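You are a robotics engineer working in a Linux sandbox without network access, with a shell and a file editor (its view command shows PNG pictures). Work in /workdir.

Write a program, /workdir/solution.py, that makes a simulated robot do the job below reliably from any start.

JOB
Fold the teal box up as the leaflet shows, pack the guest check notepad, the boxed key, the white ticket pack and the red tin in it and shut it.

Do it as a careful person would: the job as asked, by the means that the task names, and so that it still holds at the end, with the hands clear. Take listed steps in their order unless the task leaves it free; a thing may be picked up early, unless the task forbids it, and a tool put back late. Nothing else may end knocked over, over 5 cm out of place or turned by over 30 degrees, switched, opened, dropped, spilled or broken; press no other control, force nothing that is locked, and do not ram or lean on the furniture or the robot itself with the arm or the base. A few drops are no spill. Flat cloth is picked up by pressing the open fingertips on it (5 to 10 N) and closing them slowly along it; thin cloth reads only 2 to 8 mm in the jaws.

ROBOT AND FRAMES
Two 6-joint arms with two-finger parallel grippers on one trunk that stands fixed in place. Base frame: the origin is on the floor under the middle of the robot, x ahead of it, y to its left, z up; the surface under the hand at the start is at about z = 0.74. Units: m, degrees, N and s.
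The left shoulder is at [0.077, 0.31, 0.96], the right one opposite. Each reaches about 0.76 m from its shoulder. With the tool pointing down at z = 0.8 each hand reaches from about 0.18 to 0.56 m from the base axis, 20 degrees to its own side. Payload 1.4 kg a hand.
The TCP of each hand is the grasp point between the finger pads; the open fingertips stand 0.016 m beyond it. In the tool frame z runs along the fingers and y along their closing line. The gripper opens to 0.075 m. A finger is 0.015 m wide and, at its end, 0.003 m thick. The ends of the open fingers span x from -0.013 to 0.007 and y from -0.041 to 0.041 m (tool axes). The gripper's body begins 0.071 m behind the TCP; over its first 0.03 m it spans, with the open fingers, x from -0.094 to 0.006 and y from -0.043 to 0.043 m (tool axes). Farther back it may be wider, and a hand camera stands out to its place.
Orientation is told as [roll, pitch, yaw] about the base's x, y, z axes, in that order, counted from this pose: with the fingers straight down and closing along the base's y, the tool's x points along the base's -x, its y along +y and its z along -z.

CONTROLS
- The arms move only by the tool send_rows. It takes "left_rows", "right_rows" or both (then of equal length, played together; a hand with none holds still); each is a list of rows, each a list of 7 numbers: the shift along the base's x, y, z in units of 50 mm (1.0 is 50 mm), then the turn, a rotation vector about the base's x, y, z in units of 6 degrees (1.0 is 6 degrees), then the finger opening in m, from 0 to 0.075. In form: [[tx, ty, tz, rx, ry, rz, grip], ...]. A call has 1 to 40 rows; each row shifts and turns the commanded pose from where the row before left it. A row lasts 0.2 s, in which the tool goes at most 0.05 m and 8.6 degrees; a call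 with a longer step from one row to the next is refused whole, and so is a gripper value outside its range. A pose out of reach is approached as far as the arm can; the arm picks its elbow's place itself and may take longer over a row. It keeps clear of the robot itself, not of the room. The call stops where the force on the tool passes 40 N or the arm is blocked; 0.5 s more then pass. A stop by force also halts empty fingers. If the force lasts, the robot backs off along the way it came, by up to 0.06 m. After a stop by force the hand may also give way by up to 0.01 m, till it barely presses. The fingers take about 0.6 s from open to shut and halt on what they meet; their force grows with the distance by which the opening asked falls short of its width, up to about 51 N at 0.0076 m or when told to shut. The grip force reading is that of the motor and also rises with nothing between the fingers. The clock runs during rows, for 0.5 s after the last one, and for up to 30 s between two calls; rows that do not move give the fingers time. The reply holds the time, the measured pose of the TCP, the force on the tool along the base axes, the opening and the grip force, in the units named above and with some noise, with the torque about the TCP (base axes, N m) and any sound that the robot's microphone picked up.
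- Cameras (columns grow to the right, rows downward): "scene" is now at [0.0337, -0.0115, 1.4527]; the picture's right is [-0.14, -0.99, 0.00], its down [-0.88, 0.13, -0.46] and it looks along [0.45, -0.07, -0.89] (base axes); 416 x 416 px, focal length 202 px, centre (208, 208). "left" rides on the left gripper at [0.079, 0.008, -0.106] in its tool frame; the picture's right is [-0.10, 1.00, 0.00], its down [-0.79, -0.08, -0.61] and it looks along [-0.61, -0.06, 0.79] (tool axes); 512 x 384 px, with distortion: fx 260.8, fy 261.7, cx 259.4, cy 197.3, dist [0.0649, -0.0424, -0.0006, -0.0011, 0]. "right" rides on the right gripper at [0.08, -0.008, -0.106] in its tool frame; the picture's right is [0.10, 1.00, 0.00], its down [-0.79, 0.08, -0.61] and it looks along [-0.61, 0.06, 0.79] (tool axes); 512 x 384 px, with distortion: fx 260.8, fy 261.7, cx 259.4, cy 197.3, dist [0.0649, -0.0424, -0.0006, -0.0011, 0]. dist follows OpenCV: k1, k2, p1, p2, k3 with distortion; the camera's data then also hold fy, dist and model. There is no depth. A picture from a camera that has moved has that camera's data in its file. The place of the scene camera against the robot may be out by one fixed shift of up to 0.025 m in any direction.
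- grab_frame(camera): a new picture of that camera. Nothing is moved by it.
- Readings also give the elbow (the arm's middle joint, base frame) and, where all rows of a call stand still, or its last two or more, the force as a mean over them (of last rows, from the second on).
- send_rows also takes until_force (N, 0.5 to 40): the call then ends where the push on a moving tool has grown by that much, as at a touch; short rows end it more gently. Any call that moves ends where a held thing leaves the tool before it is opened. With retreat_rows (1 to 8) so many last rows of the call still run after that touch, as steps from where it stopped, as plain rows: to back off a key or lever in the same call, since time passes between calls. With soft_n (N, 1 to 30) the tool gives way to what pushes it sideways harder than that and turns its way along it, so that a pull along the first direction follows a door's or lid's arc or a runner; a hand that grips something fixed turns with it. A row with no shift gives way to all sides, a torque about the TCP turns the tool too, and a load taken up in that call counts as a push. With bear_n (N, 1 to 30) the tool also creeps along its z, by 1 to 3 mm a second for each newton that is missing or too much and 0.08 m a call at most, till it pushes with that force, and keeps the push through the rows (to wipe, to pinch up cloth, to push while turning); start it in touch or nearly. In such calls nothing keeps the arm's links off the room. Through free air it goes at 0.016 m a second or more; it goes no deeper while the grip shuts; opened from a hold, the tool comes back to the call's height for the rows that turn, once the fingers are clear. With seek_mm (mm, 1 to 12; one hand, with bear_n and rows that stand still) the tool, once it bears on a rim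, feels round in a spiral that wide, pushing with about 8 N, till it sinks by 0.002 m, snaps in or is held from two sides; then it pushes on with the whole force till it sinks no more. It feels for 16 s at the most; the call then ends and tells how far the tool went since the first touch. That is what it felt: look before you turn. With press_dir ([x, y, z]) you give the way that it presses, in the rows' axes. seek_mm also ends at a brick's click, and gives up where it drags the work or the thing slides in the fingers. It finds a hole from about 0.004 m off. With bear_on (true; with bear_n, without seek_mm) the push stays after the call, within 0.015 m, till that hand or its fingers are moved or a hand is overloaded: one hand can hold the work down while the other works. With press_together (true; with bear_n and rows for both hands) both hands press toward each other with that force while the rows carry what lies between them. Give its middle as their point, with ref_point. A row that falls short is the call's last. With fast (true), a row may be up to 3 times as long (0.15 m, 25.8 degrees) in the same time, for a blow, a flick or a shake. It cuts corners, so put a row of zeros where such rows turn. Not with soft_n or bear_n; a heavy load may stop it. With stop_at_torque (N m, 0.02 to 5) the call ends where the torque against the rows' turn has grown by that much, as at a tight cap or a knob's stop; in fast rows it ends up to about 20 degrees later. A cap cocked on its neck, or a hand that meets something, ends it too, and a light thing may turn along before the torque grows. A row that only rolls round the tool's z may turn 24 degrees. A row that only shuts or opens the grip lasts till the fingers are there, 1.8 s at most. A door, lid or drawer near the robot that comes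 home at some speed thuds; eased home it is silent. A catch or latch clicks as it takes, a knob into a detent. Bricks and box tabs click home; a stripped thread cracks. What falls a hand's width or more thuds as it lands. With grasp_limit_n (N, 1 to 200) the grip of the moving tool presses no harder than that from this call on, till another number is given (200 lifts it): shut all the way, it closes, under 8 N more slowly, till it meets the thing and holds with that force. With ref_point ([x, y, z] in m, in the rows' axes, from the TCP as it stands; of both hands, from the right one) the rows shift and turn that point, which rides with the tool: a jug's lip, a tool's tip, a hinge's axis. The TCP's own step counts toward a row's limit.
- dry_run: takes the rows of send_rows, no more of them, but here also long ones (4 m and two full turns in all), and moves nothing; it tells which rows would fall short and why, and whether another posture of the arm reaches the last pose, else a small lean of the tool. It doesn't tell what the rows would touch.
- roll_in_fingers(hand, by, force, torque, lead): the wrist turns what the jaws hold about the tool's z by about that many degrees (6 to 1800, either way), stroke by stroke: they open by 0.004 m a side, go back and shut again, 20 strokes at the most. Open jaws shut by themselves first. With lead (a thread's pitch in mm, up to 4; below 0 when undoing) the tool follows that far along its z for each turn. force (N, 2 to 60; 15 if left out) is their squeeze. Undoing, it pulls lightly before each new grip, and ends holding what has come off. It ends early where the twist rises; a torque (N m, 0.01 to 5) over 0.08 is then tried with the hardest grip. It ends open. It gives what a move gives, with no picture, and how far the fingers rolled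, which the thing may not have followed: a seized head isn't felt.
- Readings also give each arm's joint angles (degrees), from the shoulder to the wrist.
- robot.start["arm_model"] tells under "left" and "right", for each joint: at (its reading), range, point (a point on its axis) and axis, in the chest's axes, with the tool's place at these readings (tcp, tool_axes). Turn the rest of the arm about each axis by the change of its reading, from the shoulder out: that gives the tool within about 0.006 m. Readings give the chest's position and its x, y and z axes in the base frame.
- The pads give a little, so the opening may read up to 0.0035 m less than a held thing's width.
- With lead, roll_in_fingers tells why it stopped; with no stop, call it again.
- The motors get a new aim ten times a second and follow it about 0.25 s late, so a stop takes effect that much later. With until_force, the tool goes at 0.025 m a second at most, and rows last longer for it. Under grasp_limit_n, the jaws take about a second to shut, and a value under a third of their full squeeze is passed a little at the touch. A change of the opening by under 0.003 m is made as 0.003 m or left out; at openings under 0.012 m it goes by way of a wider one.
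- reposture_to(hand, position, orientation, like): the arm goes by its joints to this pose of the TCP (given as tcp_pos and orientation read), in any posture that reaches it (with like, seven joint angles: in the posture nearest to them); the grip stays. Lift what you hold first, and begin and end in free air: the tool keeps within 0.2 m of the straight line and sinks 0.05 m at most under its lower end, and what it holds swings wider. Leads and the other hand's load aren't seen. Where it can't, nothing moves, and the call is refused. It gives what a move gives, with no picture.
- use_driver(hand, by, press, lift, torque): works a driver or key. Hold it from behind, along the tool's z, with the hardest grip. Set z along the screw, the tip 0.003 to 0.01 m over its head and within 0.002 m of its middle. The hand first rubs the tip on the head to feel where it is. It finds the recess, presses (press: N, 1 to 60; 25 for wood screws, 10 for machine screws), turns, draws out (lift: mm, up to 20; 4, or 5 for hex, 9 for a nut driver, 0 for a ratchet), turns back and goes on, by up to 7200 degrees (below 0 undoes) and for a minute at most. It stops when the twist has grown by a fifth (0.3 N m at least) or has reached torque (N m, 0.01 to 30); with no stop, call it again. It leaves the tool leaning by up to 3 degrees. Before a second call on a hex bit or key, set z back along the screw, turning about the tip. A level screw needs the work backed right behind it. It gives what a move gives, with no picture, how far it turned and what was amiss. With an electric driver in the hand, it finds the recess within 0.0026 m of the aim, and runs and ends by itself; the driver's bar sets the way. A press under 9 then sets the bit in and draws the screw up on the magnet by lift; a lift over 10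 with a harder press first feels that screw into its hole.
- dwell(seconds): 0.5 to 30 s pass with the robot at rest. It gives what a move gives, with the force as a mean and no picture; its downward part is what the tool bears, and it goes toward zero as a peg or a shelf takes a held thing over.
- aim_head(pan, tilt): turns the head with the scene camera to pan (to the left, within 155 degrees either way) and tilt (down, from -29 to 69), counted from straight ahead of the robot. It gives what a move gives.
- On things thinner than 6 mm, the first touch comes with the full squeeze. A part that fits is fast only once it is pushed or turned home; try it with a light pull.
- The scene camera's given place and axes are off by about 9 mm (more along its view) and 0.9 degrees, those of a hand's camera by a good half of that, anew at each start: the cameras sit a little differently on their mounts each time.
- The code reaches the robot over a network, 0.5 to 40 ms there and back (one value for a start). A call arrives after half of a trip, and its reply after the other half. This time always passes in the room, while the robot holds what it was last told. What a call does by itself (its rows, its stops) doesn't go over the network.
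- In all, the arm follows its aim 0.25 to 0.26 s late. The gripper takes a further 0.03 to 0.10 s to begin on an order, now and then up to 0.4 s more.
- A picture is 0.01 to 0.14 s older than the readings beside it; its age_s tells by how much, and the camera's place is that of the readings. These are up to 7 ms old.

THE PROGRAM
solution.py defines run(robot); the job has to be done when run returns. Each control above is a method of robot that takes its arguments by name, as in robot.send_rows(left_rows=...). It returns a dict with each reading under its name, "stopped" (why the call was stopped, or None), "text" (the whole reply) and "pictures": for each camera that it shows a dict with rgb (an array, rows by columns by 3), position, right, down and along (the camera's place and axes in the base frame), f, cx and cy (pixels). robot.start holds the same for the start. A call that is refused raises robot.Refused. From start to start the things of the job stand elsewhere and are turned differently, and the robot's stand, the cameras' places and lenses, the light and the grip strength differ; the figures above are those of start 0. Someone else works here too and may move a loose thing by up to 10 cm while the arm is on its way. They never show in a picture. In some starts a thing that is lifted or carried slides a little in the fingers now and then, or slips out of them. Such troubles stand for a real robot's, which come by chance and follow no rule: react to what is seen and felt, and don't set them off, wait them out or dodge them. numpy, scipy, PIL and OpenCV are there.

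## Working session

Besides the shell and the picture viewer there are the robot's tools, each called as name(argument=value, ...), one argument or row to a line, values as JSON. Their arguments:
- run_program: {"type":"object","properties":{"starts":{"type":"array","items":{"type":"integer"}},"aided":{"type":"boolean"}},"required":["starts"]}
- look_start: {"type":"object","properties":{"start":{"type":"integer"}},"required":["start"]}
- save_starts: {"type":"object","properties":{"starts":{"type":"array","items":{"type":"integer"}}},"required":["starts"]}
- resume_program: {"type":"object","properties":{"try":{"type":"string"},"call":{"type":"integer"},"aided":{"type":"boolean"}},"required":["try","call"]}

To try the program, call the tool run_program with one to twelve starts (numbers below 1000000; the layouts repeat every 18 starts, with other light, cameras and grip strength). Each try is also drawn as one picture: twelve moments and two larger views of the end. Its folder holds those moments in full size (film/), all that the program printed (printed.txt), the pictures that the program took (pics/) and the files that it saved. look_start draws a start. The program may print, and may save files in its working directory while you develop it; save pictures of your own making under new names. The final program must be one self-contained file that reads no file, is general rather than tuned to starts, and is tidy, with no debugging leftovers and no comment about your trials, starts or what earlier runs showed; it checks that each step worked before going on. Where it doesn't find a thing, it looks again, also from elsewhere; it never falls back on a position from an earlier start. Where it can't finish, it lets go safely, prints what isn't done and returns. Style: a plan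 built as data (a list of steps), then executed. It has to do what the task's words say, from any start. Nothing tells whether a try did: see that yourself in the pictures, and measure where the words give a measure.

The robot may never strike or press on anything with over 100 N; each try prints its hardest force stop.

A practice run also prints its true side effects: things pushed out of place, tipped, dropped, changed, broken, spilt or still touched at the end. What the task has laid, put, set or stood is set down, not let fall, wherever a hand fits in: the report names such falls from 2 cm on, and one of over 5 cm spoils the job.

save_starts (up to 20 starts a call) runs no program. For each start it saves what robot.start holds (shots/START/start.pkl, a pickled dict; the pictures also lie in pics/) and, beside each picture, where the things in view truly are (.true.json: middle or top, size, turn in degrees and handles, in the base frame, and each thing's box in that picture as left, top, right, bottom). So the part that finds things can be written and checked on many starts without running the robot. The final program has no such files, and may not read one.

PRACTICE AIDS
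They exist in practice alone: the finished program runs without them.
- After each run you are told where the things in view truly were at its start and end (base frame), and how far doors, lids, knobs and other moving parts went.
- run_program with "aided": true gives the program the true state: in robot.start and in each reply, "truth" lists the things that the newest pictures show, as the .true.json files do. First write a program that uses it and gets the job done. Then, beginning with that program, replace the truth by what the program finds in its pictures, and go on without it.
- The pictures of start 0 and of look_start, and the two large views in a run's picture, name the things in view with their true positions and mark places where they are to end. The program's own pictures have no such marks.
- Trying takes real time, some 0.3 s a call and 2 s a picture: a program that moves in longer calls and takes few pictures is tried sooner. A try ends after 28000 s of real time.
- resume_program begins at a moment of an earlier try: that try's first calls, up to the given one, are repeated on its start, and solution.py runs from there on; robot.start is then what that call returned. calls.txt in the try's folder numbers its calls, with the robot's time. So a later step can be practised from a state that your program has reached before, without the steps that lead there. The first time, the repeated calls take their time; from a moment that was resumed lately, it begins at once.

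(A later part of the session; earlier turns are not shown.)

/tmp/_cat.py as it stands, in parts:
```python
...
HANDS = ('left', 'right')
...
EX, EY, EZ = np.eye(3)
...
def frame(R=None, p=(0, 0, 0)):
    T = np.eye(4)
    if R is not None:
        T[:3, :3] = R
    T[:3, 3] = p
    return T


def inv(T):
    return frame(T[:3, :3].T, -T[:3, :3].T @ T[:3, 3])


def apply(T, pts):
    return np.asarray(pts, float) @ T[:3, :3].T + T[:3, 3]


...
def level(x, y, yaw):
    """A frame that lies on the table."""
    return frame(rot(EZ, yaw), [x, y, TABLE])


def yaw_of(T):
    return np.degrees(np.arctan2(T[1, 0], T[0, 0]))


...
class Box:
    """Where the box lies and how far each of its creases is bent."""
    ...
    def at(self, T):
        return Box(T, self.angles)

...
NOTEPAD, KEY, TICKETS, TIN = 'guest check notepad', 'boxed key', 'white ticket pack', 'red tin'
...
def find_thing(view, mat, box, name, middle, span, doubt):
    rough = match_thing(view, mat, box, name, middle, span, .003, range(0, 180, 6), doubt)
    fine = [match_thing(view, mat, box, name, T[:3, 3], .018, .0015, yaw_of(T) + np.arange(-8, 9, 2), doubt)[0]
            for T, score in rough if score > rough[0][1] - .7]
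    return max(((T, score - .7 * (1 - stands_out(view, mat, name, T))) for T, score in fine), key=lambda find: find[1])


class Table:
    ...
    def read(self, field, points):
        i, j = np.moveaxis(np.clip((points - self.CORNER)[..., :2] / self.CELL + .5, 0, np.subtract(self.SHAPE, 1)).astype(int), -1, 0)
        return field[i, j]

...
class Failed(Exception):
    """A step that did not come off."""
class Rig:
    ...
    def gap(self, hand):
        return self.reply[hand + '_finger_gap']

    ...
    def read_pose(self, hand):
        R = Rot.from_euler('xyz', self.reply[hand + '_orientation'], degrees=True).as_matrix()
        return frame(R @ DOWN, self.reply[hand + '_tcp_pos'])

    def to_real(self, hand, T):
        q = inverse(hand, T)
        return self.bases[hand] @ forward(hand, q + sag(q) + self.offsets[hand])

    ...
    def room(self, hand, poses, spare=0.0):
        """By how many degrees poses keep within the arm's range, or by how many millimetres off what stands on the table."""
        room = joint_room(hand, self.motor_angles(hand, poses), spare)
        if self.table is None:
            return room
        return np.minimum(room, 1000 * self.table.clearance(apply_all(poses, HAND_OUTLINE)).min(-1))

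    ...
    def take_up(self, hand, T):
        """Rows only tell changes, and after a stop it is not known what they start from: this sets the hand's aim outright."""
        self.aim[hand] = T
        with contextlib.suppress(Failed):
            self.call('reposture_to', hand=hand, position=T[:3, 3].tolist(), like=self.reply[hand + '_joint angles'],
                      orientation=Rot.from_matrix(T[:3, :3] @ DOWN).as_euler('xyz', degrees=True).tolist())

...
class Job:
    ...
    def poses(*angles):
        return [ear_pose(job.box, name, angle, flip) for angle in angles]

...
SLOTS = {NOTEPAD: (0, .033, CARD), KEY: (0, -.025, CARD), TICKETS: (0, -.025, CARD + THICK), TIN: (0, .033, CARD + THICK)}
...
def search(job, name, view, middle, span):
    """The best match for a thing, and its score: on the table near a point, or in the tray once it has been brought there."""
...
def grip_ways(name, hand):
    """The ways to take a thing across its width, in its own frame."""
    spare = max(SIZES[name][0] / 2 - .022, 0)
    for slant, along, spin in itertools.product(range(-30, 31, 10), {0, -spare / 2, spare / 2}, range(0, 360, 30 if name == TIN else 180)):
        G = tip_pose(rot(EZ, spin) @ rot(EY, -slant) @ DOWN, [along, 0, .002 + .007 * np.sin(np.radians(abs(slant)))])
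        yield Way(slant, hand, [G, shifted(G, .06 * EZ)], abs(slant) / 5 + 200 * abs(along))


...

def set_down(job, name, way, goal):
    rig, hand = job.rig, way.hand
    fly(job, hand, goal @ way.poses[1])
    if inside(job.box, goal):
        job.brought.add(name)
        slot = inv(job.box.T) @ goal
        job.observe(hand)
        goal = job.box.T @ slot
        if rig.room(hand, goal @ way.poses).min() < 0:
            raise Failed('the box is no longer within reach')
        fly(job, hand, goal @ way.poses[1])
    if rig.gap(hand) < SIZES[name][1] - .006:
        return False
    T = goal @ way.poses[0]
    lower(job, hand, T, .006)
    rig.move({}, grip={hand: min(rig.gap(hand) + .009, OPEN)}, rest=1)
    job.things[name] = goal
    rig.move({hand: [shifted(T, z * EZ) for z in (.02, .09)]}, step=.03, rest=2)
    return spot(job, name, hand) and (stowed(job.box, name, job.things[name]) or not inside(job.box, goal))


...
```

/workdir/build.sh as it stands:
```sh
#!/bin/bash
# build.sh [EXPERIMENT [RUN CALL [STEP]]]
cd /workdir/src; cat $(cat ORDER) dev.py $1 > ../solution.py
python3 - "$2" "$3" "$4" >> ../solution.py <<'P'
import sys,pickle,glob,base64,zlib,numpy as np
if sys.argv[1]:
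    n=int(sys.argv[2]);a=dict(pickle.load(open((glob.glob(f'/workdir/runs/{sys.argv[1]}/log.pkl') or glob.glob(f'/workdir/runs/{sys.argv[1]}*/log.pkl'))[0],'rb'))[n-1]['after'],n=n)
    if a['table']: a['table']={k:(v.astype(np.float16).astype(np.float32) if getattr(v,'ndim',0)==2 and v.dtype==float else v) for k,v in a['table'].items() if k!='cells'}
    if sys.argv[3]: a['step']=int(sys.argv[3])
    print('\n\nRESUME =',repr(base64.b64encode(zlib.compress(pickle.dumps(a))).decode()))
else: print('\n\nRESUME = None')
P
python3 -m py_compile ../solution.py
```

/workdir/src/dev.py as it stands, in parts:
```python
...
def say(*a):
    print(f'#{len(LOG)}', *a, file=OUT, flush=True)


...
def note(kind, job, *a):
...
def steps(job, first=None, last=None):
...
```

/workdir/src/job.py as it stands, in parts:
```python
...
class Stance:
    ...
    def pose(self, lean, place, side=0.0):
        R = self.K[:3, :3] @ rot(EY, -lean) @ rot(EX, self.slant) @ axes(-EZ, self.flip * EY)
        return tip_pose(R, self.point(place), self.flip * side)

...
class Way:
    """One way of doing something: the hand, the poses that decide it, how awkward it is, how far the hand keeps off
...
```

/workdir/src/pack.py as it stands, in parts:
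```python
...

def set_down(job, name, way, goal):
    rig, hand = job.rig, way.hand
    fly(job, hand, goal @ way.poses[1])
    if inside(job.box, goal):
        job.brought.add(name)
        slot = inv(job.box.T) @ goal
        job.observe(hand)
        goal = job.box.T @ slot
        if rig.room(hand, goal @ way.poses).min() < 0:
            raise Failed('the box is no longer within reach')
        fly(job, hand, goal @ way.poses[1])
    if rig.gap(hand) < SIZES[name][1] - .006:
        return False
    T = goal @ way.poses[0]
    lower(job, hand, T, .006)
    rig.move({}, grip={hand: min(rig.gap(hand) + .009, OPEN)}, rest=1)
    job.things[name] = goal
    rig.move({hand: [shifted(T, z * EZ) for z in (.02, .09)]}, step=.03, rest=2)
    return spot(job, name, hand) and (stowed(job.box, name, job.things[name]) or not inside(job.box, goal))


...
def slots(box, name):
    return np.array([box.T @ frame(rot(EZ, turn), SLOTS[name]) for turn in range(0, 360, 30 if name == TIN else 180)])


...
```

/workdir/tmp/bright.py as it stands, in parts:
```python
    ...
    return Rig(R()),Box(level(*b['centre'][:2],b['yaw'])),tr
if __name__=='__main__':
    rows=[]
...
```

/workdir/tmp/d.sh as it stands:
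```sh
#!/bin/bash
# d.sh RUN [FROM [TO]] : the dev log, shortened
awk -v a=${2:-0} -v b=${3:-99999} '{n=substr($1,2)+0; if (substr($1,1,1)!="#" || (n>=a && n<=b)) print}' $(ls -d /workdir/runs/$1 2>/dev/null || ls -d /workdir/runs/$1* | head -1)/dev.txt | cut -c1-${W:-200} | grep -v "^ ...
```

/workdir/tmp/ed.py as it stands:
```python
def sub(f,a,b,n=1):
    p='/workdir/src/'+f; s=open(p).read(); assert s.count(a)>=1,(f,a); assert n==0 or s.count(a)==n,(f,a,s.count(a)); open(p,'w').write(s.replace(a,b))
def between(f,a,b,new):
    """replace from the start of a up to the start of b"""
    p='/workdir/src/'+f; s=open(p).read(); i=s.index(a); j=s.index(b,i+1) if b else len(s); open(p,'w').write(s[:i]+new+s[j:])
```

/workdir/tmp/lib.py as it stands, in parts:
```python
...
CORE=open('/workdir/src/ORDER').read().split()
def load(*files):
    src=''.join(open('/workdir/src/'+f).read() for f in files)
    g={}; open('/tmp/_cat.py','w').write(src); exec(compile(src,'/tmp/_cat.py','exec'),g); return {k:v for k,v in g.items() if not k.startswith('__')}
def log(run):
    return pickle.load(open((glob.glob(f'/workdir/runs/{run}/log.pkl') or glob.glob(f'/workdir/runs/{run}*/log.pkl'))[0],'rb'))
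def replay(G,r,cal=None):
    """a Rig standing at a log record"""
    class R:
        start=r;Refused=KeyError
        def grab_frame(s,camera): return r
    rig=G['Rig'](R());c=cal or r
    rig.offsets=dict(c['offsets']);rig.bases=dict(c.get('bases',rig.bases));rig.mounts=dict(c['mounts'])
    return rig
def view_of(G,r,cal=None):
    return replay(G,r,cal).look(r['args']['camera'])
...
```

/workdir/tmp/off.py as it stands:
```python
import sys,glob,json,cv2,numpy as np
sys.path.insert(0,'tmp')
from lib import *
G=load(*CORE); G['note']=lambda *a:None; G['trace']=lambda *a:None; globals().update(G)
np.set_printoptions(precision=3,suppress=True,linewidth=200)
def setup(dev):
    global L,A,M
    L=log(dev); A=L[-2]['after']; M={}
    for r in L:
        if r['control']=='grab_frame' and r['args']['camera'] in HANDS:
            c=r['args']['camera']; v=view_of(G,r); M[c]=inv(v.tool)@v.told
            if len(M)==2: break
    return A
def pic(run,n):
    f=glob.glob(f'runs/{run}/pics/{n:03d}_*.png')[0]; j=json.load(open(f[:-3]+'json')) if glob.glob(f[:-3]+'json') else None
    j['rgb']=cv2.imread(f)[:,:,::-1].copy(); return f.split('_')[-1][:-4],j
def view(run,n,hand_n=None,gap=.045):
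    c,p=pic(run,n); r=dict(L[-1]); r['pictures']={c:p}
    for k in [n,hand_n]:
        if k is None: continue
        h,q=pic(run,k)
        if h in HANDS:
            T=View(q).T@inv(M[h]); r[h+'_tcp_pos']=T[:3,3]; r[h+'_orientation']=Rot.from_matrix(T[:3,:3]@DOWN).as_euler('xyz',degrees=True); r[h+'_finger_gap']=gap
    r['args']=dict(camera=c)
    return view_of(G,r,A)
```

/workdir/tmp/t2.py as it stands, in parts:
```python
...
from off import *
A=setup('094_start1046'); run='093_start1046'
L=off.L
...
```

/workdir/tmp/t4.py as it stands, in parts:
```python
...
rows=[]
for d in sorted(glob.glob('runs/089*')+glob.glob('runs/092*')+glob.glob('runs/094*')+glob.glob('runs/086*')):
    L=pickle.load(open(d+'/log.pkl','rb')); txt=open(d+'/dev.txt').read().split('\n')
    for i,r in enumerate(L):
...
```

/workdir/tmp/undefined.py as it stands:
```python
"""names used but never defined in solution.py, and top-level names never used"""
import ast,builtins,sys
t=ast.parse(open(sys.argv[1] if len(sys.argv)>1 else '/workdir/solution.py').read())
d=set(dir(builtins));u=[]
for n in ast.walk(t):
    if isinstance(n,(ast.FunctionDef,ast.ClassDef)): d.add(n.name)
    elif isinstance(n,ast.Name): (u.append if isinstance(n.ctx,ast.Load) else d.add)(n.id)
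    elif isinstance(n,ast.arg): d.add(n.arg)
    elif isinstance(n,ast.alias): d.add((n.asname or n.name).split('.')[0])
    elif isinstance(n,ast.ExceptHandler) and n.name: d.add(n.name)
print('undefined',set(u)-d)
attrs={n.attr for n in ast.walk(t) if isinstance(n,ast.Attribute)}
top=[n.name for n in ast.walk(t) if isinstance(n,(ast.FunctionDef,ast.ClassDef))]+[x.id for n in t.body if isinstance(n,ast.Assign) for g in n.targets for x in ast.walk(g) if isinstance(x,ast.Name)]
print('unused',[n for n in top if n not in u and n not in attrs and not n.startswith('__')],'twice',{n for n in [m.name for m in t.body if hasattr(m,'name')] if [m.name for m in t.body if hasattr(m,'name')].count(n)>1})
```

```bash
cd /workdir && W=150 tmp/d.sh 095_start1046 | head -60
```

```text
#611 STEP 14 pack the boxed key t=1075
#613   see (0.426,-0.332,24) shares [0.59]  
#614   spot boxed key scene (0.706,0.239,0) 0.80 (0.417,-0.359,22) 1.16 
#614   stowed? boxed key -0.093 0.054 -0.043 0.001
#614 STEP 15 pack the white ticket pack t=1078
#615   see (0.426,-0.332,24) shares [0.59]  
#616   spot white ticket pack scene (0.576,0.023,48) 1.68 
#616   stowed? white ticket pack 0.247 0.318 0.235 0.291
#616  choose the white ticket pack left  cost -6.4 room 28 merit 18.4
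#618   spot white ticket pack left (0.570,0.020,50) 1.10 
#625   spot white ticket pack scene (0.450,0.061,48) 1.67 
#626   see (0.426,-0.332,24) shares [0.58]  
#626   stowed? white ticket pack 0.147 0.218 0.322 0.377
#626  carry white ticket pack right 20 cost 5.0 room 99 merit 5.5 (0.450,0.061,48) -> (0.436,-0.355,24)
#628   spot white ticket pack right (0.442,0.061,50) 1.41 
#635   see right (0.424,-0.330,23) shares [0.53]  
#641   spot white ticket pack right (0.547,-0.242,30) 0.47 (0.381,-0.404,118) 0.41 
#643   spot white ticket pack scene (0.661,-0.269,96) 0.22 (0.430,-0.356,24) 1.36 
#644   see (0.427,-0.332,24) shares [0.57]  
#644   stowed? white ticket pack -0.037 0.028 -0.042 -0.009
#644 STEP 16 pack the red tin t=1132
#645   see (0.426,-0.332,24) shares [0.56]  
#646   spot red tin scene (0.667,0.033,-8) 1.49 
#646   stowed? red tin 0.341 0.397 0.207 0.262
#646  choose the red tin left  cost -1.6 room 12 merit 13.6
#648   spot red tin left (0.664,0.030,-8) 1.64 
#656   spot red tin scene (0.658,0.014,-8) 1.51 
#657   see (0.426,-0.332,24) shares [0.56]  
#657   stowed? red tin 0.326 0.381 0.194 0.249
#657  choose the red tin left  cost -2.2 room 17 merit 12.2
#659   spot red tin left (0.655,0.028,-8) 0.99 
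#666   spot red tin scene (0.546,-0.057,-8) 1.40 
#667   see (0.426,-0.332,24) shares [0.58]  
#667   stowed? red tin 0.194 0.249 0.175 0.23
#667  carry red tin right 30 cost 6.0 room 99 merit 4.9 (0.546,-0.057,-8) -> (0.413,-0.302,-156)
#669   spot red tin right (0.546,-0.059,-8) 1.66 
#676   see right (0.425,-0.334,23) shares [0.46]  
#682   spot red tin right (0.549,-0.198,-8) 0.20 (0.415,-0.309,-8) 1.31 
#682   stowed? red tin -0.027 0.028 0.0 0.055
#682   stowed? red tin -0.027 0.028 0.0 0.055
#682 STEP 17 shut the lid t=1249
#684   see (0.426,-0.332,24) shares [0.59]  
#684  choose the lid right front along 0.000 slant 15 flip -1 cost 3.0 room 99 merit 8.5
#687   see right (0.429,-0.336,24) shares [0.66]  
#688    front pushed [-53 126  22 132] lean 4.7 gap 74.9 0.0 F [-1  0 -1] 0.04 
#690   see right (0.428,-0.332,24) shares [0.57, 0.13, 0.15, 0.15, 0.13] [75, -89, -33, -37, -78] back:88>91 lid:57>56
#690  choose the back wall left  cost 0.0 room 99 merit 12.0
#693    front tuck [-1. -0.] [0. 0.] [-48 121   7 126] lean 5.1 gap 55.1 0.0 F [1 1 1] 0.06 
#694    front tuck [ 0. -3.] [-1. -0.] [-53 122   2 117] lean -5.4 gap 55.1 0.1 F [-1 -1  0] -0.02 
#695    front tuck [-3. -3.] [-1. -3.] [-54 120  -3 107] lean -14.6 gap 52.1 0.3 F [-1  0  0] -0.02 
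#696    front tuck [-3. -0.] [-3. -5.] [-54 115 -13 100] lean -20.3 gap 44.2 0.3 F [1 1 0] -0.06 
#697    front tuck [-4.  1.] [-6. -5.] [-57 113 -22  97] lean -24.7 gap 38.6 0.1 F [ 0 -1  0] -0.07 
#698    front tuck [-3.  2.] [-9. -4.] [-57 112 -22  96] lean -24.7 gap 38.6 0.9 F [2 1 2] -0.08 
#699    front tuck [2. 0.] [-12.  -2.] [-56 101 -22  82] lean -29.8 gap 38.6 0.3 F [ 0 -1  1] -0.02 
#700    front tuck [ 3. -0.] [-10.  -2.] [-52  89 -21  71] lean -29.3 gap 35.3 1.0 F [1 1 0] 0.00 
#701    front tuck [3. 1.] [-8. -2.] [-48  77 -15  64] lean -21.4 gap 35.3 1.9 F [1 2 2] 0.01 
#702    front left [-48  75  17  85] lean 8.9 gap 65.3 0.2 F [0 0 1] 0.04 
#704    front lowered [-44  58  20  71] lean 11.8 gap 65.3 0.0 F [0 0 2] 0.03 
#710   see right (0.423,-0.333,23) shares [0.34, 0.3, 0.3, 0.31, 0.26, 0.28, 0.58] [15, 8, 12, 12, -3, 1, 55] back:84>88 lid:60>91 flap:53>88
#711 END t=1332 None
```

```bash
cd /workdir && cat > tmp/t5.py <<'E'
import sys,re; sys.path.insert(0,'tmp')
from lib import *
import numpy as np
G=load(*CORE); globals().update(G)
np.set_printoptions(precision=1,suppress=True,linewidth=200)
def inhand(view,mat,box,name,held):
    T,score=find_thing(view,mat,box,name,held[:3,3],.03,lambda p:0*p[...,0])
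    d=inv(held)@T
    return d[:2,3]*1000,(yaw_of(d)+90)%180-90,score
if __name__=='__main__':
  for d in sorted(glob.glob('runs/089*')+glob.glob('runs/092*')+glob.glob('runs/094*')+glob.glob('runs/086*')):
    L=pickle.load(open(d+'/log.pkl','rb')); txt=open(d+'/dev.txt').read().split('\n')
    for i,r in enumerate(L):
        st=r['stack']
        if r['control']=='grab_frame' and 'observe' in st and 'set_down' in st and r['args']['camera']=='right':
            a=r['after']
            c=[l for l in txt if ' carry ' in l and int(l.split()[0][1:])<=i][-1]
            m=re.search(r'carry (.*) (left|right) (-?\d+) cost ([\d.]+)',c); name=m[1]
            if name not in (KEY,): continue
            rig=replay(G,r,a); P=rig.pose('right'); v=view_of(G,r); box=Box(*a['box'])
            ways=[w for w in grip_ways(name,'right') if w.how==int(m[3]) and abs(w.cost-float(m[4]))<.06]
            cands=[P@inv(w.poses[0]) for w in ways]
            held=min(cands,key=lambda H:abs(apply(inv(box.T),H[:3,3])[0])+abs(H[2,2]-1))
            e,turn,score=inhand(v,a['mats']['right'],box,name,held)
            sgn=np.sign((inv(box.T)@held)[0,0])
            k=next(j for j in range(i,len(L)) if L[j].get('after',{}).get('step',99)>a['step'])
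            T=L[k]['after']['things'][name]; B=Box(*L[k]['after']['box'])
            ee=((inv(B.T)@T)[:2,3]-SLOTS[name][:2])*1000
            # the head's word, from the next step's first picture
            s=next(x for x in L[k:] if x['control']=='grab_frame' and x['args']['camera']=='scene'); sv=view_of(G,s); B=Box(*s['after']['box'])
            T2,sc2=find_thing(sv,a['mats']['scene'],B,name,apply(B.T,SLOTS[name]),.03,lambda p:0*p[...,0])
            print(d[5:8],d[-4:],name[:6],f'slant {m[3]:>3s} in hand',e*sgn,f'turn {turn:.0f} score {score:.2f}  after',ee,'head',((inv(B.T)@T2)[:2,3]-SLOTS[name][:2])*1000,round(sc2,2))
E
python3 tmp/t5.py
```

```text
086 1005 boxed  slant  10 in hand [ 2.9 -0.8] turn -4 score 0.70  after [-5.5  0. ] head [6.6 1.2] 0.66
086 1006 boxed  slant  30 in hand [-10.3  -2.5] turn -1 score 0.70  after [-4.5 -0.2] head [0.3 3.3] 0.94
086 1010 boxed  slant   0 in hand [-7.4  1.5] turn -1 score 0.85  after [-4.9 -1.5] head [ 1.5 -0.3] 0.82
086 1011 boxed  slant   0 in hand [-14.7   2.9] turn -1 score 0.71  after [-9.5 -0.7] head [-4.1  2.3] 0.87
086 1012 boxed  slant  30 in hand [-3.3  0.2] turn 2 score 0.70  after [ 6.6 -0.7] head [4.8 2.4] 0.79
086 1013 boxed  slant -10 in hand [-6.7 -0.7] turn -2 score 0.80  after [ 3.8 -4.9] head [1.9 0.9] 0.89
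086 1014 boxed  slant -10 in hand [8.5 2.1] turn -1 score 0.92  after [8.1 0.5] head [9.8 6.4] 1.0
086 1015 boxed  slant   0 in hand [0. 0.] turn -4 score 0.83  after [-2.  -0.6] head [1.3 6.1] 0.98
086 1016 boxed  slant  10 in hand [-3.7 -2.2] turn -2 score 0.84  after [-3.9 -1.9] head [-7.3  1.9] 0.96
086 1017 boxed  slant  20 in hand [-8.4 -2.3] turn -4 score 0.77  after [-8.4 -0.7] head [-3.5  4.1] 0.94
089 1005 boxed  slant  10 in hand [-12.8  -1.1] turn -4 score 0.64  after [-5.9 -1.4] head [-1.4  0.4] 0.6
089 1018 boxed  slant  20 in hand [-5.2 -4.3] turn -4 score 0.72  after [-3.2 -1.4] head [0.6 1.4] 0.92
089 1019 boxed  slant  30 in hand [-8.2 -3. ] turn -1 score 0.75  after [-7.7 -1. ] head [3.8 3.9] 0.79
089 1020 boxed  slant   0 in hand [-0.6 -1.4] turn -2 score 0.93  after [-2.9  0. ] head [8.9 6.1] 0.86
089 1021 boxed  slant   0 in hand [-2.5 -2.3] turn -1 score 0.92  after [-1.3 -0.1] head [-1.5  8.6] 0.89
089 1022 boxed  slant   0 in hand [ 3.1 -3.6] turn -2 score 0.83  after [-1.8 -5.1] head [2.1 0.5] 0.94
089 1023 boxed  slant  10 in hand [-2.  -0.6] turn -4 score 0.86  after [-6.5  1.1] head [0.3 6.7] 0.96
089 1024 boxed  slant  30 in hand [-17.8  -3.2] turn -2 score 0.63  after [-9.5 -2. ] head [-7.3  1.9] 0.87
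089 1025 boxed  slant  30 in hand [-11.8  -4.6] turn -2 score 0.72  after [-9.2 -0.4] head [-2.9  4.5] 0.97
089 1026 boxed  slant  30 in hand [-7.9 -1.5] turn -1 score 0.71  after [-5.4 -3. ] head [1.8 1.2] 0.87
092 1027 boxed  slant   0 in hand [-1.4  0.5] turn -2 score 0.92  after [-9.1 -0.4] head [-0.3  8.1] 0.91
092 1028 boxed  slant  20 in hand [-12.3  -0.8] turn -0 score 0.78  after [-17.3   3.6] head [-16.3  10.6] 0.98
092 1029 boxed  slant  30 in hand [-10.5   1.6] turn 3 score 0.85  after [-9.6 -3.3] head [-7.4  3.2] 0.94
092 1030 boxed  slant  30 in hand [-4.7  0.9] turn 1 score 0.75  after [-6.  -0.9] head [7.6 4.3] 0.95
092 1031 boxed  slant   0 in hand [-2.5 -2.2] turn -4 score 0.87  after [ 1.  -2.6] head [ 1.4 -0.5] 0.87
092 1032 boxed  slant   0 in hand [ 0.9 -1.9] turn -2 score 0.87  after [2.2 0.3] head [3.  3.7] 0.98
092 1033 boxed  slant   0 in hand [ 0.7 -2. ] turn -4 score 0.88  after [-1.2 -2.6] head [0.6 4.7] 0.95
092 1034 boxed  slant  10 in hand [-3.7 -2.2] turn -4 score 0.81  after [-6.5 -1.2] head [-8.   5.1] 0.9
092 1035 boxed  slant  20 in hand [-8.4 -2.3] turn -4 score 0.80  after [-5.8 -1.4] head [ 0. -0.] 0.7
092 1036 boxed  slant  20 in hand [-5.7 -2.9] turn -4 score 0.73  after [-8.7 -2.1] head [-3.4  4.2] 0.89
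092 1037 boxed  slant  30 in hand [-5.3 -3.6] turn -1 score 0.81  after [ 2.  -4.4] head [8.3 2.9] 0.79
092 1038 boxed  slant  30 in hand [-8.7 -6.1] turn -6 score 0.62  after [-1.3 -5.3] head [1.8 1.2] 0.86
094 1046 boxed  slant  20 in hand [-7.3 -1.6] turn -3 score 0.88  after [-7.1  1.9] head [0.6 4.7] 0.98
094 1053 boxed  slant  20 in hand [-7.6  0.5] turn -3 score 0.81  after [-5.1 -0. ] head [2.6 4. ] 0.87
```

```bash
cd /workdir && cat > tmp/t6.py <<'E'
import sys; sys.path.insert(0,'tmp')
import off
from off import *
from t5 import inhand
A=setup('094_start1046'); run='093_start1046'
L=off.L
a=[r['after'] for r in L if r.get('after',{}).get('step')==14][3]
box=Box(*a['box']).at(level(.424,-.331,23.3))
v=view(run,664,None,.038); rig=replay(G,L[-1],A); P=rig.to_real('right',v.tool)
print((inv(box.T)@P)[:3])
for w in grip_ways(KEY,'right'):
    H=P@inv(w.poses[0])
    if H[2,2]>.995 and abs(apply(inv(box.T),H[:3,3])[0])<.01: print(w.how,w.cost,(inv(box.T)@H)[:3,[0,3]].T,inhand(v,A['mats']['right'],box,KEY,H))
E
python3 tmp/t6.py
```

```text
[[-0.9 -0.   0.3 -0. ]
 [-0.   1.   0.  -0. ]
 [-0.3  0.  -0.9  0.1]]
20 4.0 [[ 1.   0.  -0. ]
 [ 0.  -0.   0.1]] (array([-16.8,  -0.7]), np.float64(-4.231607815827076), np.float64(0.8805408477783203))
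20 4.0 [[-1.  -0.   0. ]
 [ 0.  -0.   0.1]] (array([16.8,  0.7]), np.float64(-4.231607815827033), np.float64(0.8805408477783203))
```

```bash
cd /workdir && cat > tmp/e1.py <<'E'
import sys; sys.path.insert(0,'tmp')
from ed import sub
sub('pack.py',"""def set_down(job, name, way, goal):
""","""def off_centre(job, name, way):
    \"\"\"By how much the hand's last picture shows a held thing to sit ahead of where it should, along its length, beyond all doubt.\"\"\"
    held = job.rig.pose(way.hand) @ inv(way.poses[0])
    T, score = find_thing(job.views[-1], job.mats[way.hand], job.box, name, held[:3, 3], .025, lambda points: 0)
    along = apply(inv(held), T[:3, 3])[0]
    note('held', job, name, round(along, 3), round(score, 2))
    return (along - np.clip(along, -.006, .006)) * (score > .55)


def set_down(job, name, way, goal):
""",1)
sub('pack.py',"""        goal = job.box.T @ slot
        if rig.room(hand, goal @ way.poses).min() < 0:
            raise Failed('the box is no longer within reach')
""","""        goal = job.box.T @ slot
        if name == KEY:
            way = Way(way.how, hand, frame(None, -off_centre(job, name, way) * EX) @ way.poses)
        if rig.room(hand, goal @ way.poses).min() < 0:
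            raise Failed('the box is no longer within reach')
""",1)
E
python3 tmp/e1.py; sed -n '/^def off_centre/,/^def plan_drag/p' src/pack.py
cat > src/e_tmp.py <<'E'


def main(job):
    rig = job.rig
    for h in HANDS:
        rig.grip[h] = rig.gap(h) if h == 'left' else 0
        rig.take_up(h, rig.read_pose(h))
    P = rig.pose('right')
    job.box = job.box.at(level(.424, -.331, 23.3))
    way = next(w for w in grip_ways(KEY, 'right') if w.how == 20 and w.cost == 4 and (inv(job.box.T) @ P @ inv(w.poses[0]))[0, 0] > .9)
    say(set_down(job, KEY, way, slots(job.box, KEY)[0]))
    steps(job, 14, 14)
E
./build.sh e_tmp.py 094_start1046 602 14
```

```text
def off_centre(job, name, way):
    """By how much the hand's last picture shows a held thing to sit ahead of where it should, along its length, beyond all doubt."""
    held = job.rig.pose(way.hand) @ inv(way.poses[0])
    T, score = find_thing(job.views[-1], job.mats[way.hand], job.box, name, held[:3, 3], .025, lambda points: 0)
    along = apply(inv(held), T[:3, 3])[0]
    note('held', job, name, round(along, 3), round(score, 2))
    return (along - np.clip(along, -.006, .006)) * (score > .55)


def set_down(job, name, way, goal):
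    rig, hand = job.rig, way.hand
    fly(job, hand, goal @ way.poses[1])
    if inside(job.box, goal):
        job.brought.add(name)
        slot = inv(job.box.T) @ goal
        job.observe(hand)
        goal = job.box.T @ slot
        if name == KEY:
            way = Way(way.how, hand, frame(None, -off_centre(job, name, way) * EX) @ way.poses)
        if rig.room(hand, goal @ way.poses).min() < 0:
            raise Failed('the box is no longer within reach')
        fly(job, hand, goal @ way.poses[1])
    if rig.gap(hand) < SIZES[name][1] - .006:
        return False
    T = goal @ way.poses[0]
    lower(job, hand, T, .006)
    rig.move({}, grip={hand: min(rig.gap(hand) + .009, OPEN)}, rest=1)
    job.things[name] = goal
    rig.move({hand: [shifted(T, z * EZ) for z in (.02, .09)]}, step=.03, rest=2)
    return spot(job, name, hand) and (stowed(job.box, name, job.things[name]) or not inside(job.box, goal))


def carry(job, name, way, goal):
    """Picks a thing up and sets it down at the goal. Tells whether it is known where the thing lies afterwards."""
    rig, hand, width = job.rig, way.hand, SIZES[name][1]
    seen = approach(job, name, hand, job.things[name] @ way.poses[1], opening(job, name))
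    if seen is None:
        return False
    (shift, turn), ahead = seen, unit(way.poses[0][:3, 0] * (1, 1, 0))
    doubtful = np.clip(np.dot(shift, ahead), *np.array([-.001, .001]) * abs(way.how))
    start = job.things[name] = job.things[name] @ frame(rot(EZ, turn), shift - doubtful * ahead)
    T = start @ way.poses[0]
    rig.move({hand: [shifted(T, .05 * EZ)]})
    lower(job, hand, T, .002)
    rig.move({}, grip={hand: 0}, grasp_limit_n=25, rest=2)
    if abs(rig.gap(hand) - width + .001) > .005:
        rig.move({}, grip={hand: opening(job, name)}, rest=1)
        return False
    try:
        return set_down(job, name, way, goal)
    except Failed:
        if abs(rig.gap(hand) - width + .001) < .005:
            set_down(job, name, way, start)
        raise


def plan_drag(job, name):
```

resume_program(
  try="093_start1046",
  call=628,
)

```text
start 1046: the program ran to its end; ended at 1080 s after 14 calls; force stops 0; side effects: none; picture: runs/096_start1046/film.png
truly, at the start (base frame, m): teal box middle [0.429, -0.271, 0.741], turned 21.0 degrees; guest check notepad middle [0.491, 0.124, 0.748], turned 7.0 degrees; teal box inside top [0.428, -0.27, 0.742], turned 21.0 degrees; boxed key middle [0.373, 0.098, 0.749], turned 131.0 degrees; white ticket pack middle [0.574, 0.023, 0.748], turned 139.0 degrees; red tin middle [0.671, 0.031, 0.748], turned -118.0 degrees; teal box left lid wing middle [0.246, -0.121, 0.741], turned to -0.0 degrees (shut 90.0, open 0.0); teal box left back ear middle [0.273, -0.221, 0.741], turned to 0.0 degrees (shut 90.0, open 0.0); teal box lid middle [0.358, -0.083, 0.741], turned to -0.0 degrees (shut 90.0, open 0.0); teal box back wall middle [0.393, -0.175, 0.741], turned to -0.0 degrees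 (shut 90.0, open 0.0); teal box lid flap middle [0.325, 0.006, 0.741], turned to -0.0 degrees (shut 90.0, open 0.0); teal box left side middle [0.308, -0.316, 0.741], turned to -0.0 degrees (shut 90.0, open 0.0); teal box right lid wing middle [0.468, -0.038, 0.741], turned to 0.0 degrees (shut 90.0, open 0.0); teal box right back ear middle [0.513, -0.131, 0.741], turned to 0.0 degrees (shut 90.0, open 0.0); teal box left front ear middle [0.344, -0.411, 0.741], turned to -0.0 degrees (shut 90.0, open 0.0); teal box right side middle [0.549, -0.226, 0.741], turned to 0.0 degrees (shut 90.0, open 0.0)
truly, at the end (base frame, m): teal box middle [0.426, -0.333, 0.741], turned 24.0 degrees; guest check notepad middle [0.418, -0.3, 0.75], turned -66.0 degrees; teal box inside top [0.426, -0.332, 0.742], turned 24.0 degrees; boxed key middle [0.434, -0.356, 0.75], turned 22.0 degrees; white ticket pack middle [0.574, 0.023, 0.748], turned 139.0 degrees; red tin middle [0.671, 0.031, 0.748], turned -118.0 degrees; teal box left side middle [0.333, -0.373, 0.769], turned to 89.2 degrees (shut 90.0, open 0.0); teal box left back ear middle [0.331, -0.295, 0.769], turned to 88.7 degrees (shut 90.0, open 0.0); teal box wall top middle [0.455, -0.399, 0.796], turned to 88.3 degrees (shut 90.0, open 0.0); teal box left lid wing middle [0.266, -0.206, 0.819], turned to 95.2 degrees (shut 90.0, open 0.0); teal box inner wall middle [0.454, -0.397, 0.769], turned to 90.9 degrees (shut 90.0, open 0.0); teal box front wall middle [0.456, -0.402, 0.769], turned to 89.5 degrees (shut 90.0, open 0.0); teal box back wall middle [0.387, -0.242, 0.754], turned to 28.2 degrees (shut 90.0, open 0.0); short divider middle [0.366, -0.675, 0.755], turned -90.0 degrees; teal box lid middle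 [0.352, -0.162, 0.799], turned to -1.5 degrees (shut 90.0, open 0.0); short divider middle [0.4, -0.675, 0.755], turned -90.0 degrees
truly, parts that move: teal box left lid wing turns from 90 (shut) to 0 (open) degrees: -0 at the start, -0 to 160 on the way, 95.2 at the end; teal box left back ear turns from 90 (shut) to 0 (open) degrees: 0 at the start, -19.4 to 152.5 on the way, 88.7 at the end; teal box lid turns from 90 (shut) to 0 (open) degrees: -0 at the start, -1.5 to 0.7 on the way, -1.5 at the end; teal box back wall turns from 90 (shut) to 0 (open) degrees: -0 at the start, -0.9 to 73.6 on the way, 28.2 at the end; teal box lid flap turns from 90 (shut) to 0 (open) degrees: -0 at the start, -0.1 to 104.6 on the way, 60.4 at the end; teal box left side turns from 90 (shut) to 0 (open) degrees: -0 at the start, -0 to 146.1 on the way, 89.2 at the end; teal box right lid wing turns from 90 (shut) to 0 (open) degrees: 0 at the start, 0 to 160.7 on the way, 96.2 at the end; teal box right back ear turns from 90 (shut) to 0 (open) degrees: 0 at the start, -11.8 to 146.8 on the way, 86 at the end
done 616
```

```bash
cd /workdir && W=150 tmp/d.sh 096_start1046 | head -60
```

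```text
#607   see right (0.424,-0.331,23) shares [0.53]  
#607   held boxed key -0.018 0.88
#613   spot boxed key right (0.568,-0.219,34) 0.32 (0.427,-0.358,22) 1.14 
#613 True
#613 STEP 14 pack the boxed key t=1076
#615   see (0.427,-0.333,24) shares [0.53]  
#616   spot boxed key scene (0.759,0.239,0) 0.59 (0.436,-0.352,24) 1.24 
#616 END t=1080 None
```

```bash
cd /workdir && ./build.sh "" && python3 tmp/undefined.py
```

```text
undefined set()
unused ['run', 'run'] twice {'run'}
```

run_program(
  starts=[1039,1040,1041,1042,1043,1044,1057,1058,1059,1060,1064,1071],
)

```text
start 1039: the program ran to its end; ended at 1363 s after 753 calls; force stops 0; side effects: none; picture: runs/097_start1039/film.png
truly, at the start (base frame, m): teal box middle [0.405, -0.343, 0.741], turned 3.0 degrees; guest check notepad middle [0.367, 0.122, 0.748], turned 31.0 degrees; teal box inside top [0.405, -0.342, 0.742], turned 3.0 degrees; boxed key middle [0.257, 0.08, 0.748], turned -89.0 degrees; white ticket pack middle [0.46, 0.024, 0.748], turned -9.0 degrees; red tin middle [0.505, 0.14, 0.748], turned 125.0 degrees; teal box lid flap middle [0.391, -0.048, 0.741], turned to -0.0 degrees (shut 90.0, open 0.0); teal box left lid wing middle [0.277, -0.144, 0.741], turned to 0.0 degrees (shut 90.0, open 0.0); teal box left back ear middle [0.272, -0.248, 0.741], turned to 0.0 degrees (shut 90.0, open 0.0); teal box lid middle [0.396, -0.142, 0.741], turned to 0.0 degrees (shut 90.0, open 0.0); teal box back wall middle [0.4, -0.241, 0.741], turned to -0.0 degrees (shut 90.0, open 0.0); teal box left side middle [0.277, -0.349, 0.741], turned to 0.0 degrees (shut 90.0, open 0.0); teal box right lid wing middle [0.514, -0.133, 0.741], turned to 0.0 degrees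 (shut 90.0, open 0.0); teal box right back ear middle [0.528, -0.236, 0.741], turned to 0.0 degrees (shut 90.0, open 0.0); teal box left front ear middle [0.282, -0.45, 0.741], turned to -0.0 degrees (shut 90.0, open 0.0); teal box front wall middle [0.41, -0.445, 0.741], turned to -0.0 degrees (shut 90.0, open 0.0)
truly, at the end (base frame, m): red tin middle [0.335, -0.358, 0.766], turned 150.0 degrees; teal box wall top middle [0.344, -0.468, 0.796], turned to 88.1 degrees (shut 90.0, open 0.0); teal box left lid wing middle [0.24, -0.405, 0.775], turned to 94.0 degrees (shut 90.0, open 0.0); teal box lid middle [0.335, -0.39, 0.796], turned to 92.1 degrees (shut 90.0, open 0.0); teal box left side middle [0.235, -0.407, 0.769], turned to 89.3 degrees (shut 90.0, open 0.0); teal box lid flap middle [0.343, -0.461, 0.773], turned to 87.8 degrees (shut 90.0, open 0.0); teal box inner wall middle [0.344, -0.465, 0.769], turned to 91.2 degrees (shut 90.0, open 0.0); teal box front wall middle [0.344, -0.47, 0.769], turned to 89.5 degrees (shut 90.0, open 0.0); teal box back wall middle [0.327, -0.32, 0.769], turned to 87.8 degrees (shut 90.0, open 0.0); teal box right side middle [0.437, -0.384, 0.769], turned to 89.3 degrees (shut 90.0, open 0.0); short divider middle [0.266, -0.725, 0.755], turned -90.0 degrees; short divider middle [0.3, -0.725, 0.755], turned -90.0 degrees; long divider middle [0.334, -0.725, 0.755], turned -90.0 degrees; divider rest middle [0.3, -0.725, 0.746], turned -90.0 degrees; keepsake box lid middle [0.47, -0.708, 0.756], turned -90.0 degrees
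truly, parts that move: teal box lid flap turns from 90 (shut) to 0 (open) degrees: -0 at the start, -0.1 to 104.4 on the way, 87.8 at the end; teal box left lid wing turns from 90 (shut) to 0 (open) degrees: 0 at the start, 0 to 158.2 on the way, 94 at the end; teal box left back ear turns from 90 (shut) to 0 (open) degrees: 0 at the start, -9.2 to 152 on the way, 88.6 at the end; teal box lid turns from 90 (shut) to 0 (open) degrees: 0 at the start, -2.1 to 92.1 on the way, 92.1 at the end; teal box back wall turns from 90 (shut) to 0 (open) degrees: -0 at the start, -0.7 to 90.4 on the way, 87.8 at the end; teal box left side turns from 90 (shut) to 0 (open) degrees: 0 at the start, 0 to 142.3 on the way, 89.3 at the end; teal box right lid wing turns from 90 (shut) to 0 (open) degrees: 0 at the start, 0 to 158.3 on the way, 94.4 at the end; teal box right back ear turns from 90 (shut) to 0 (open) degrees: 0 at the start, -7.1 to 148.7 on the way, 83.6 at the end
done 753

start 1040: the program ran to its end; ended at 1219 s after 695 calls; force stops 1, the hardest at 40 N; side effects: none; picture: runs/097_start1040/film.png
truly, at the start (base frame, m): teal box middle [0.384, -0.247, 0.741], turned 1.0 degrees; guest check notepad middle [0.373, 0.163, 0.748], turned -19.0 degrees; teal box inside top [0.384, -0.246, 0.742], turned 1.0 degrees; boxed key middle [0.369, 0.265, 0.748], turned 173.0 degrees; white ticket pack middle [0.54, 0.109, 0.748], turned -123.0 degrees; red tin middle [0.462, 0.166, 0.748], turned 98.0 degrees; teal box left back ear middle [0.254, -0.147, 0.741], turned to 0.0 degrees (shut 90.0, open 0.0); teal box back wall middle [0.383, -0.145, 0.741], turned to -0.0 degrees (shut 90.0, open 0.0); teal box left lid wing middle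 [0.262, -0.044, 0.741], turned to 0.0 degrees (shut 90.0, open 0.0); teal box lid middle [0.381, -0.046, 0.741], turned to 0.0 degrees (shut 90.0, open 0.0); teal box lid flap middle [0.38, 0.048, 0.741], turned to -0.0 degrees (shut 90.0, open 0.0); teal box left side middle [0.256, -0.249, 0.741], turned to 0.0 degrees (shut 90.0, open 0.0); teal box right back ear middle [0.511, -0.143, 0.741], turned to 0.0 degrees (shut 90.0, open 0.0); teal box right lid wing middle [0.5, -0.041, 0.741], turned to 0.0 degrees (shut 90.0, open 0.0); teal box left front ear middle [0.257, -0.35, 0.741], turned to -0.0 degrees (shut 90.0, open 0.0); teal box right side middle [0.513, -0.245, 0.741], turned to 0.0 degrees (shut 90.0, open 0.0)
truly, at the end (base frame, m): white ticket pack middle [0.424, -0.36, 0.766], turned 116.0 degrees; teal box left lid wing middle [0.33, -0.377, 0.774], turned to 94.3 degrees (shut 90.0, open 0.0); teal box left side middle [0.326, -0.381, 0.769], turned to 89.3 degrees (shut 90.0, open 0.0); teal box lid middle [0.415, -0.333, 0.795], turned to 92.5 degrees (shut 90.0, open 0.0); teal box wall top middle [0.449, -0.403, 0.796], turned to 88.3 degrees (shut 90.0, open 0.0); short divider middle [0.266, -0.625, 0.755], turned -90.0 degrees; short divider middle [0.3, -0.625, 0.755], turned -90.0 degrees; teal box lid flap middle [0.446, -0.398, 0.771], turned to 87.4 degrees (shut 90.0, open 0.0); teal box inner wall middle [0.448, -0.401, 0.769], turned to 91.0 degrees (shut 90.0, open 0.0); teal box front wall middle [0.45, -0.405, 0.769], turned to 89.5 degrees (shut 90.0, open 0.0); long divider middle [0.334, -0.625, 0.755], turned -90.0 degrees; divider rest middle [0.3, -0.625, 0.746], turned -90.0 degrees; teal box back wall middle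 [0.385, -0.269, 0.769], turned to 87.9 degrees (shut 90.0, open 0.0); keepsake box lid middle [0.47, -0.608, 0.756], turned -90.0 degrees; teal box right lid wing middle [0.503, -0.295, 0.774], turned to 97.0 degrees (shut 90.0, open 0.0); teal box right side middle [0.509, -0.294, 0.769], turned to 89.3 degrees (shut 90.0, open 0.0)
truly, parts that move: teal box left back ear turns from 90 (shut) to 0 (open) degrees: 0 at the start, -10.2 to 152 on the way, 88.6 at the end; teal box back wall turns from 90 (shut) to 0 (open) degrees: -0 at the start, -1.2 to 90.4 on the way, 87.9 at the end; teal box left lid wing turns from 90 (shut) to 0 (open) degrees: 0 at the start, 0 to 159.1 on the way, 94.3 at the end; teal box lid turns from 90 (shut) to 0 (open) degrees: 0 at the start, -1.3 to 92.5 on the way, 92.5 at the end; teal box lid flap turns from 90 (shut) to 0 (open) degrees: -0 at the start, -0.1 to 116.3 on the way, 87.4 at the end; teal box left side turns from 90 (shut) to 0 (open) degrees: 0 at the start, 0 to 142.8 on the way, 89.3 at the end; teal box right back ear turns from 90 (shut) to 0 (open) degrees: 0 at the start, -12.2 to 152.7 on the way, 88.7 at the end; teal box right lid wing turns from 90 (shut) to 0 (open) degrees: 0 at the start, 0 to 162.9 on the way, 97 at the end
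done 695

start 1041: the program ran to its end; ended at 1257 s after 703 calls; force stops 0; side effects: none; picture: runs/097_start1041/film.png
truly, at the start (base frame, m): teal box middle [0.387, -0.188, 0.741], turned -18.0 degrees; guest check notepad middle [0.439, 0.121, 0.75], turned -90.0 degrees; teal box inside top [0.387, -0.186, 0.742], turned -18.0 degrees; boxed key middle [0.315, 0.125, 0.748], turned 63.0 degrees; white ticket pack middle [0.612, 0.144, 0.748], turned 91.0 degrees; red tin middle [0.598, 0.233, 0.748], turned 119.0 degrees; teal box left side middle [0.265, -0.147, 0.741], turned to 0.0 degrees (shut 90.0, open 0.0); teal box left back ear middle [0.297, -0.051, 0.741], turned to 0.0 degrees (shut 90.0, open 0.0); teal box left lid wing middle [0.338, 0.044, 0.741], turned to 0.0 degrees (shut 90.0, open 0.0); teal box back wall middle [0.419, -0.09, 0.741], turned to -0.0 degrees (shut 90.0, open 0.0); teal box left front ear middle [0.233, -0.244, 0.741], turned to 0.0 degrees (shut 90.0, open 0.0); teal box front wall middle [0.355, -0.285, 0.741], turned to -0.0 degrees (shut 90.0, open 0.0); teal box wall top middle [0.346, -0.313, 0.741], turned to -0.0 degrees (shut 90.0, open 0.0); teal box lid flap middle [0.479, 0.093, 0.741], turned to -0.0 degrees (shut 90.0, open 0.0); teal box lid middle [0.449, 0.003, 0.741], turned to -0.0 degrees (shut 90.0, open 0.0); teal box inner wall middle [0.336, -0.341, 0.741], turned to -0.0 degrees (shut 90.0, open 0.0)
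truly, at the end (base frame, m): red tin middle [0.393, -0.251, 0.766], turned 165.0 degrees; teal box left lid wing middle [0.324, -0.322, 0.775], turned to 90.4 degrees (shut 90.0, open 0.0); teal box left side middle [0.321, -0.326, 0.769], turned to 89.3 degrees (shut 90.0, open 0.0); short divider middle [0.316, -0.625, 0.755], turned -90.0 degrees; teal box wall top middle [0.446, -0.337, 0.796], turned to 85.4 degrees (shut 90.0, open 0.0); short divider middle [0.35, -0.625, 0.755], turned -90.0 degrees; teal box lid middle [0.406, -0.27, 0.796], turned to 91.9 degrees (shut 90.0, open 0.0); divider rest middle [0.35, -0.625, 0.746], turned -90.0 degrees; teal box lid flap middle [0.442, -0.332, 0.773], turned to 87.9 degrees (shut 90.0, open 0.0); long divider middle [0.384, -0.625, 0.755], turned -90.0 degrees; teal box inner wall middle [0.444, -0.335, 0.769], turned to 93.8 degrees (shut 90.0, open 0.0); teal box front wall middle [0.447, -0.339, 0.769], turned to 89.5 degrees (shut 90.0, open 0.0); teal box back wall middle [0.371, -0.209, 0.769], turned to 87.8 degrees (shut 90.0, open 0.0); keepsake box lid middle [0.52, -0.608, 0.756], turned -90.0 degrees; teal box right side middle [0.496, -0.223, 0.769], turned to 89.3 degrees (shut 90.0, open 0.0)
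truly, parts that move: teal box left side turns from 90 (shut) to 0 (open) degrees: 0 at the start, 0 to 142.1 on the way, 89.3 at the end; teal box left back ear turns from 90 (shut) to 0 (open) degrees: 0 at the start, -8.6 to 152.8 on the way, 90 at the end; teal box left lid wing turns from 90 (shut) to 0 (open) degrees: 0 at the start, 0 to 154 on the way, 90.4 at the end; teal box back wall turns from 90 (shut) to 0 (open) degrees: -0 at the start, -2.2 to 90.4 on the way, 87.8 at the end; teal box left front ear turns from 90 (shut) to 0 (open) degrees: 0 at the start, -8.6 to 152.7 on the way, 89.6 at the end; teal box front wall turns from 90 (shut) to 0 (open) degrees: -0 at the start, -0.2 to 90.9 on the way, 89.5 at the end; teal box wall top turns from 90 (shut) to 0 (open) degrees: -0 at the start, -1 to 87.2 on the way, 85.4 at the end; teal box lid flap turns from 90 (shut) to 0 (open) degrees: -0 at the start, -0.1 to 105.1 on the way, 87.9 at the end
done 703

start 1042: the program ran to its end; ended at 1346 s after 702 calls; force stops 0; side effects: none; picture: runs/097_start1042/film.png
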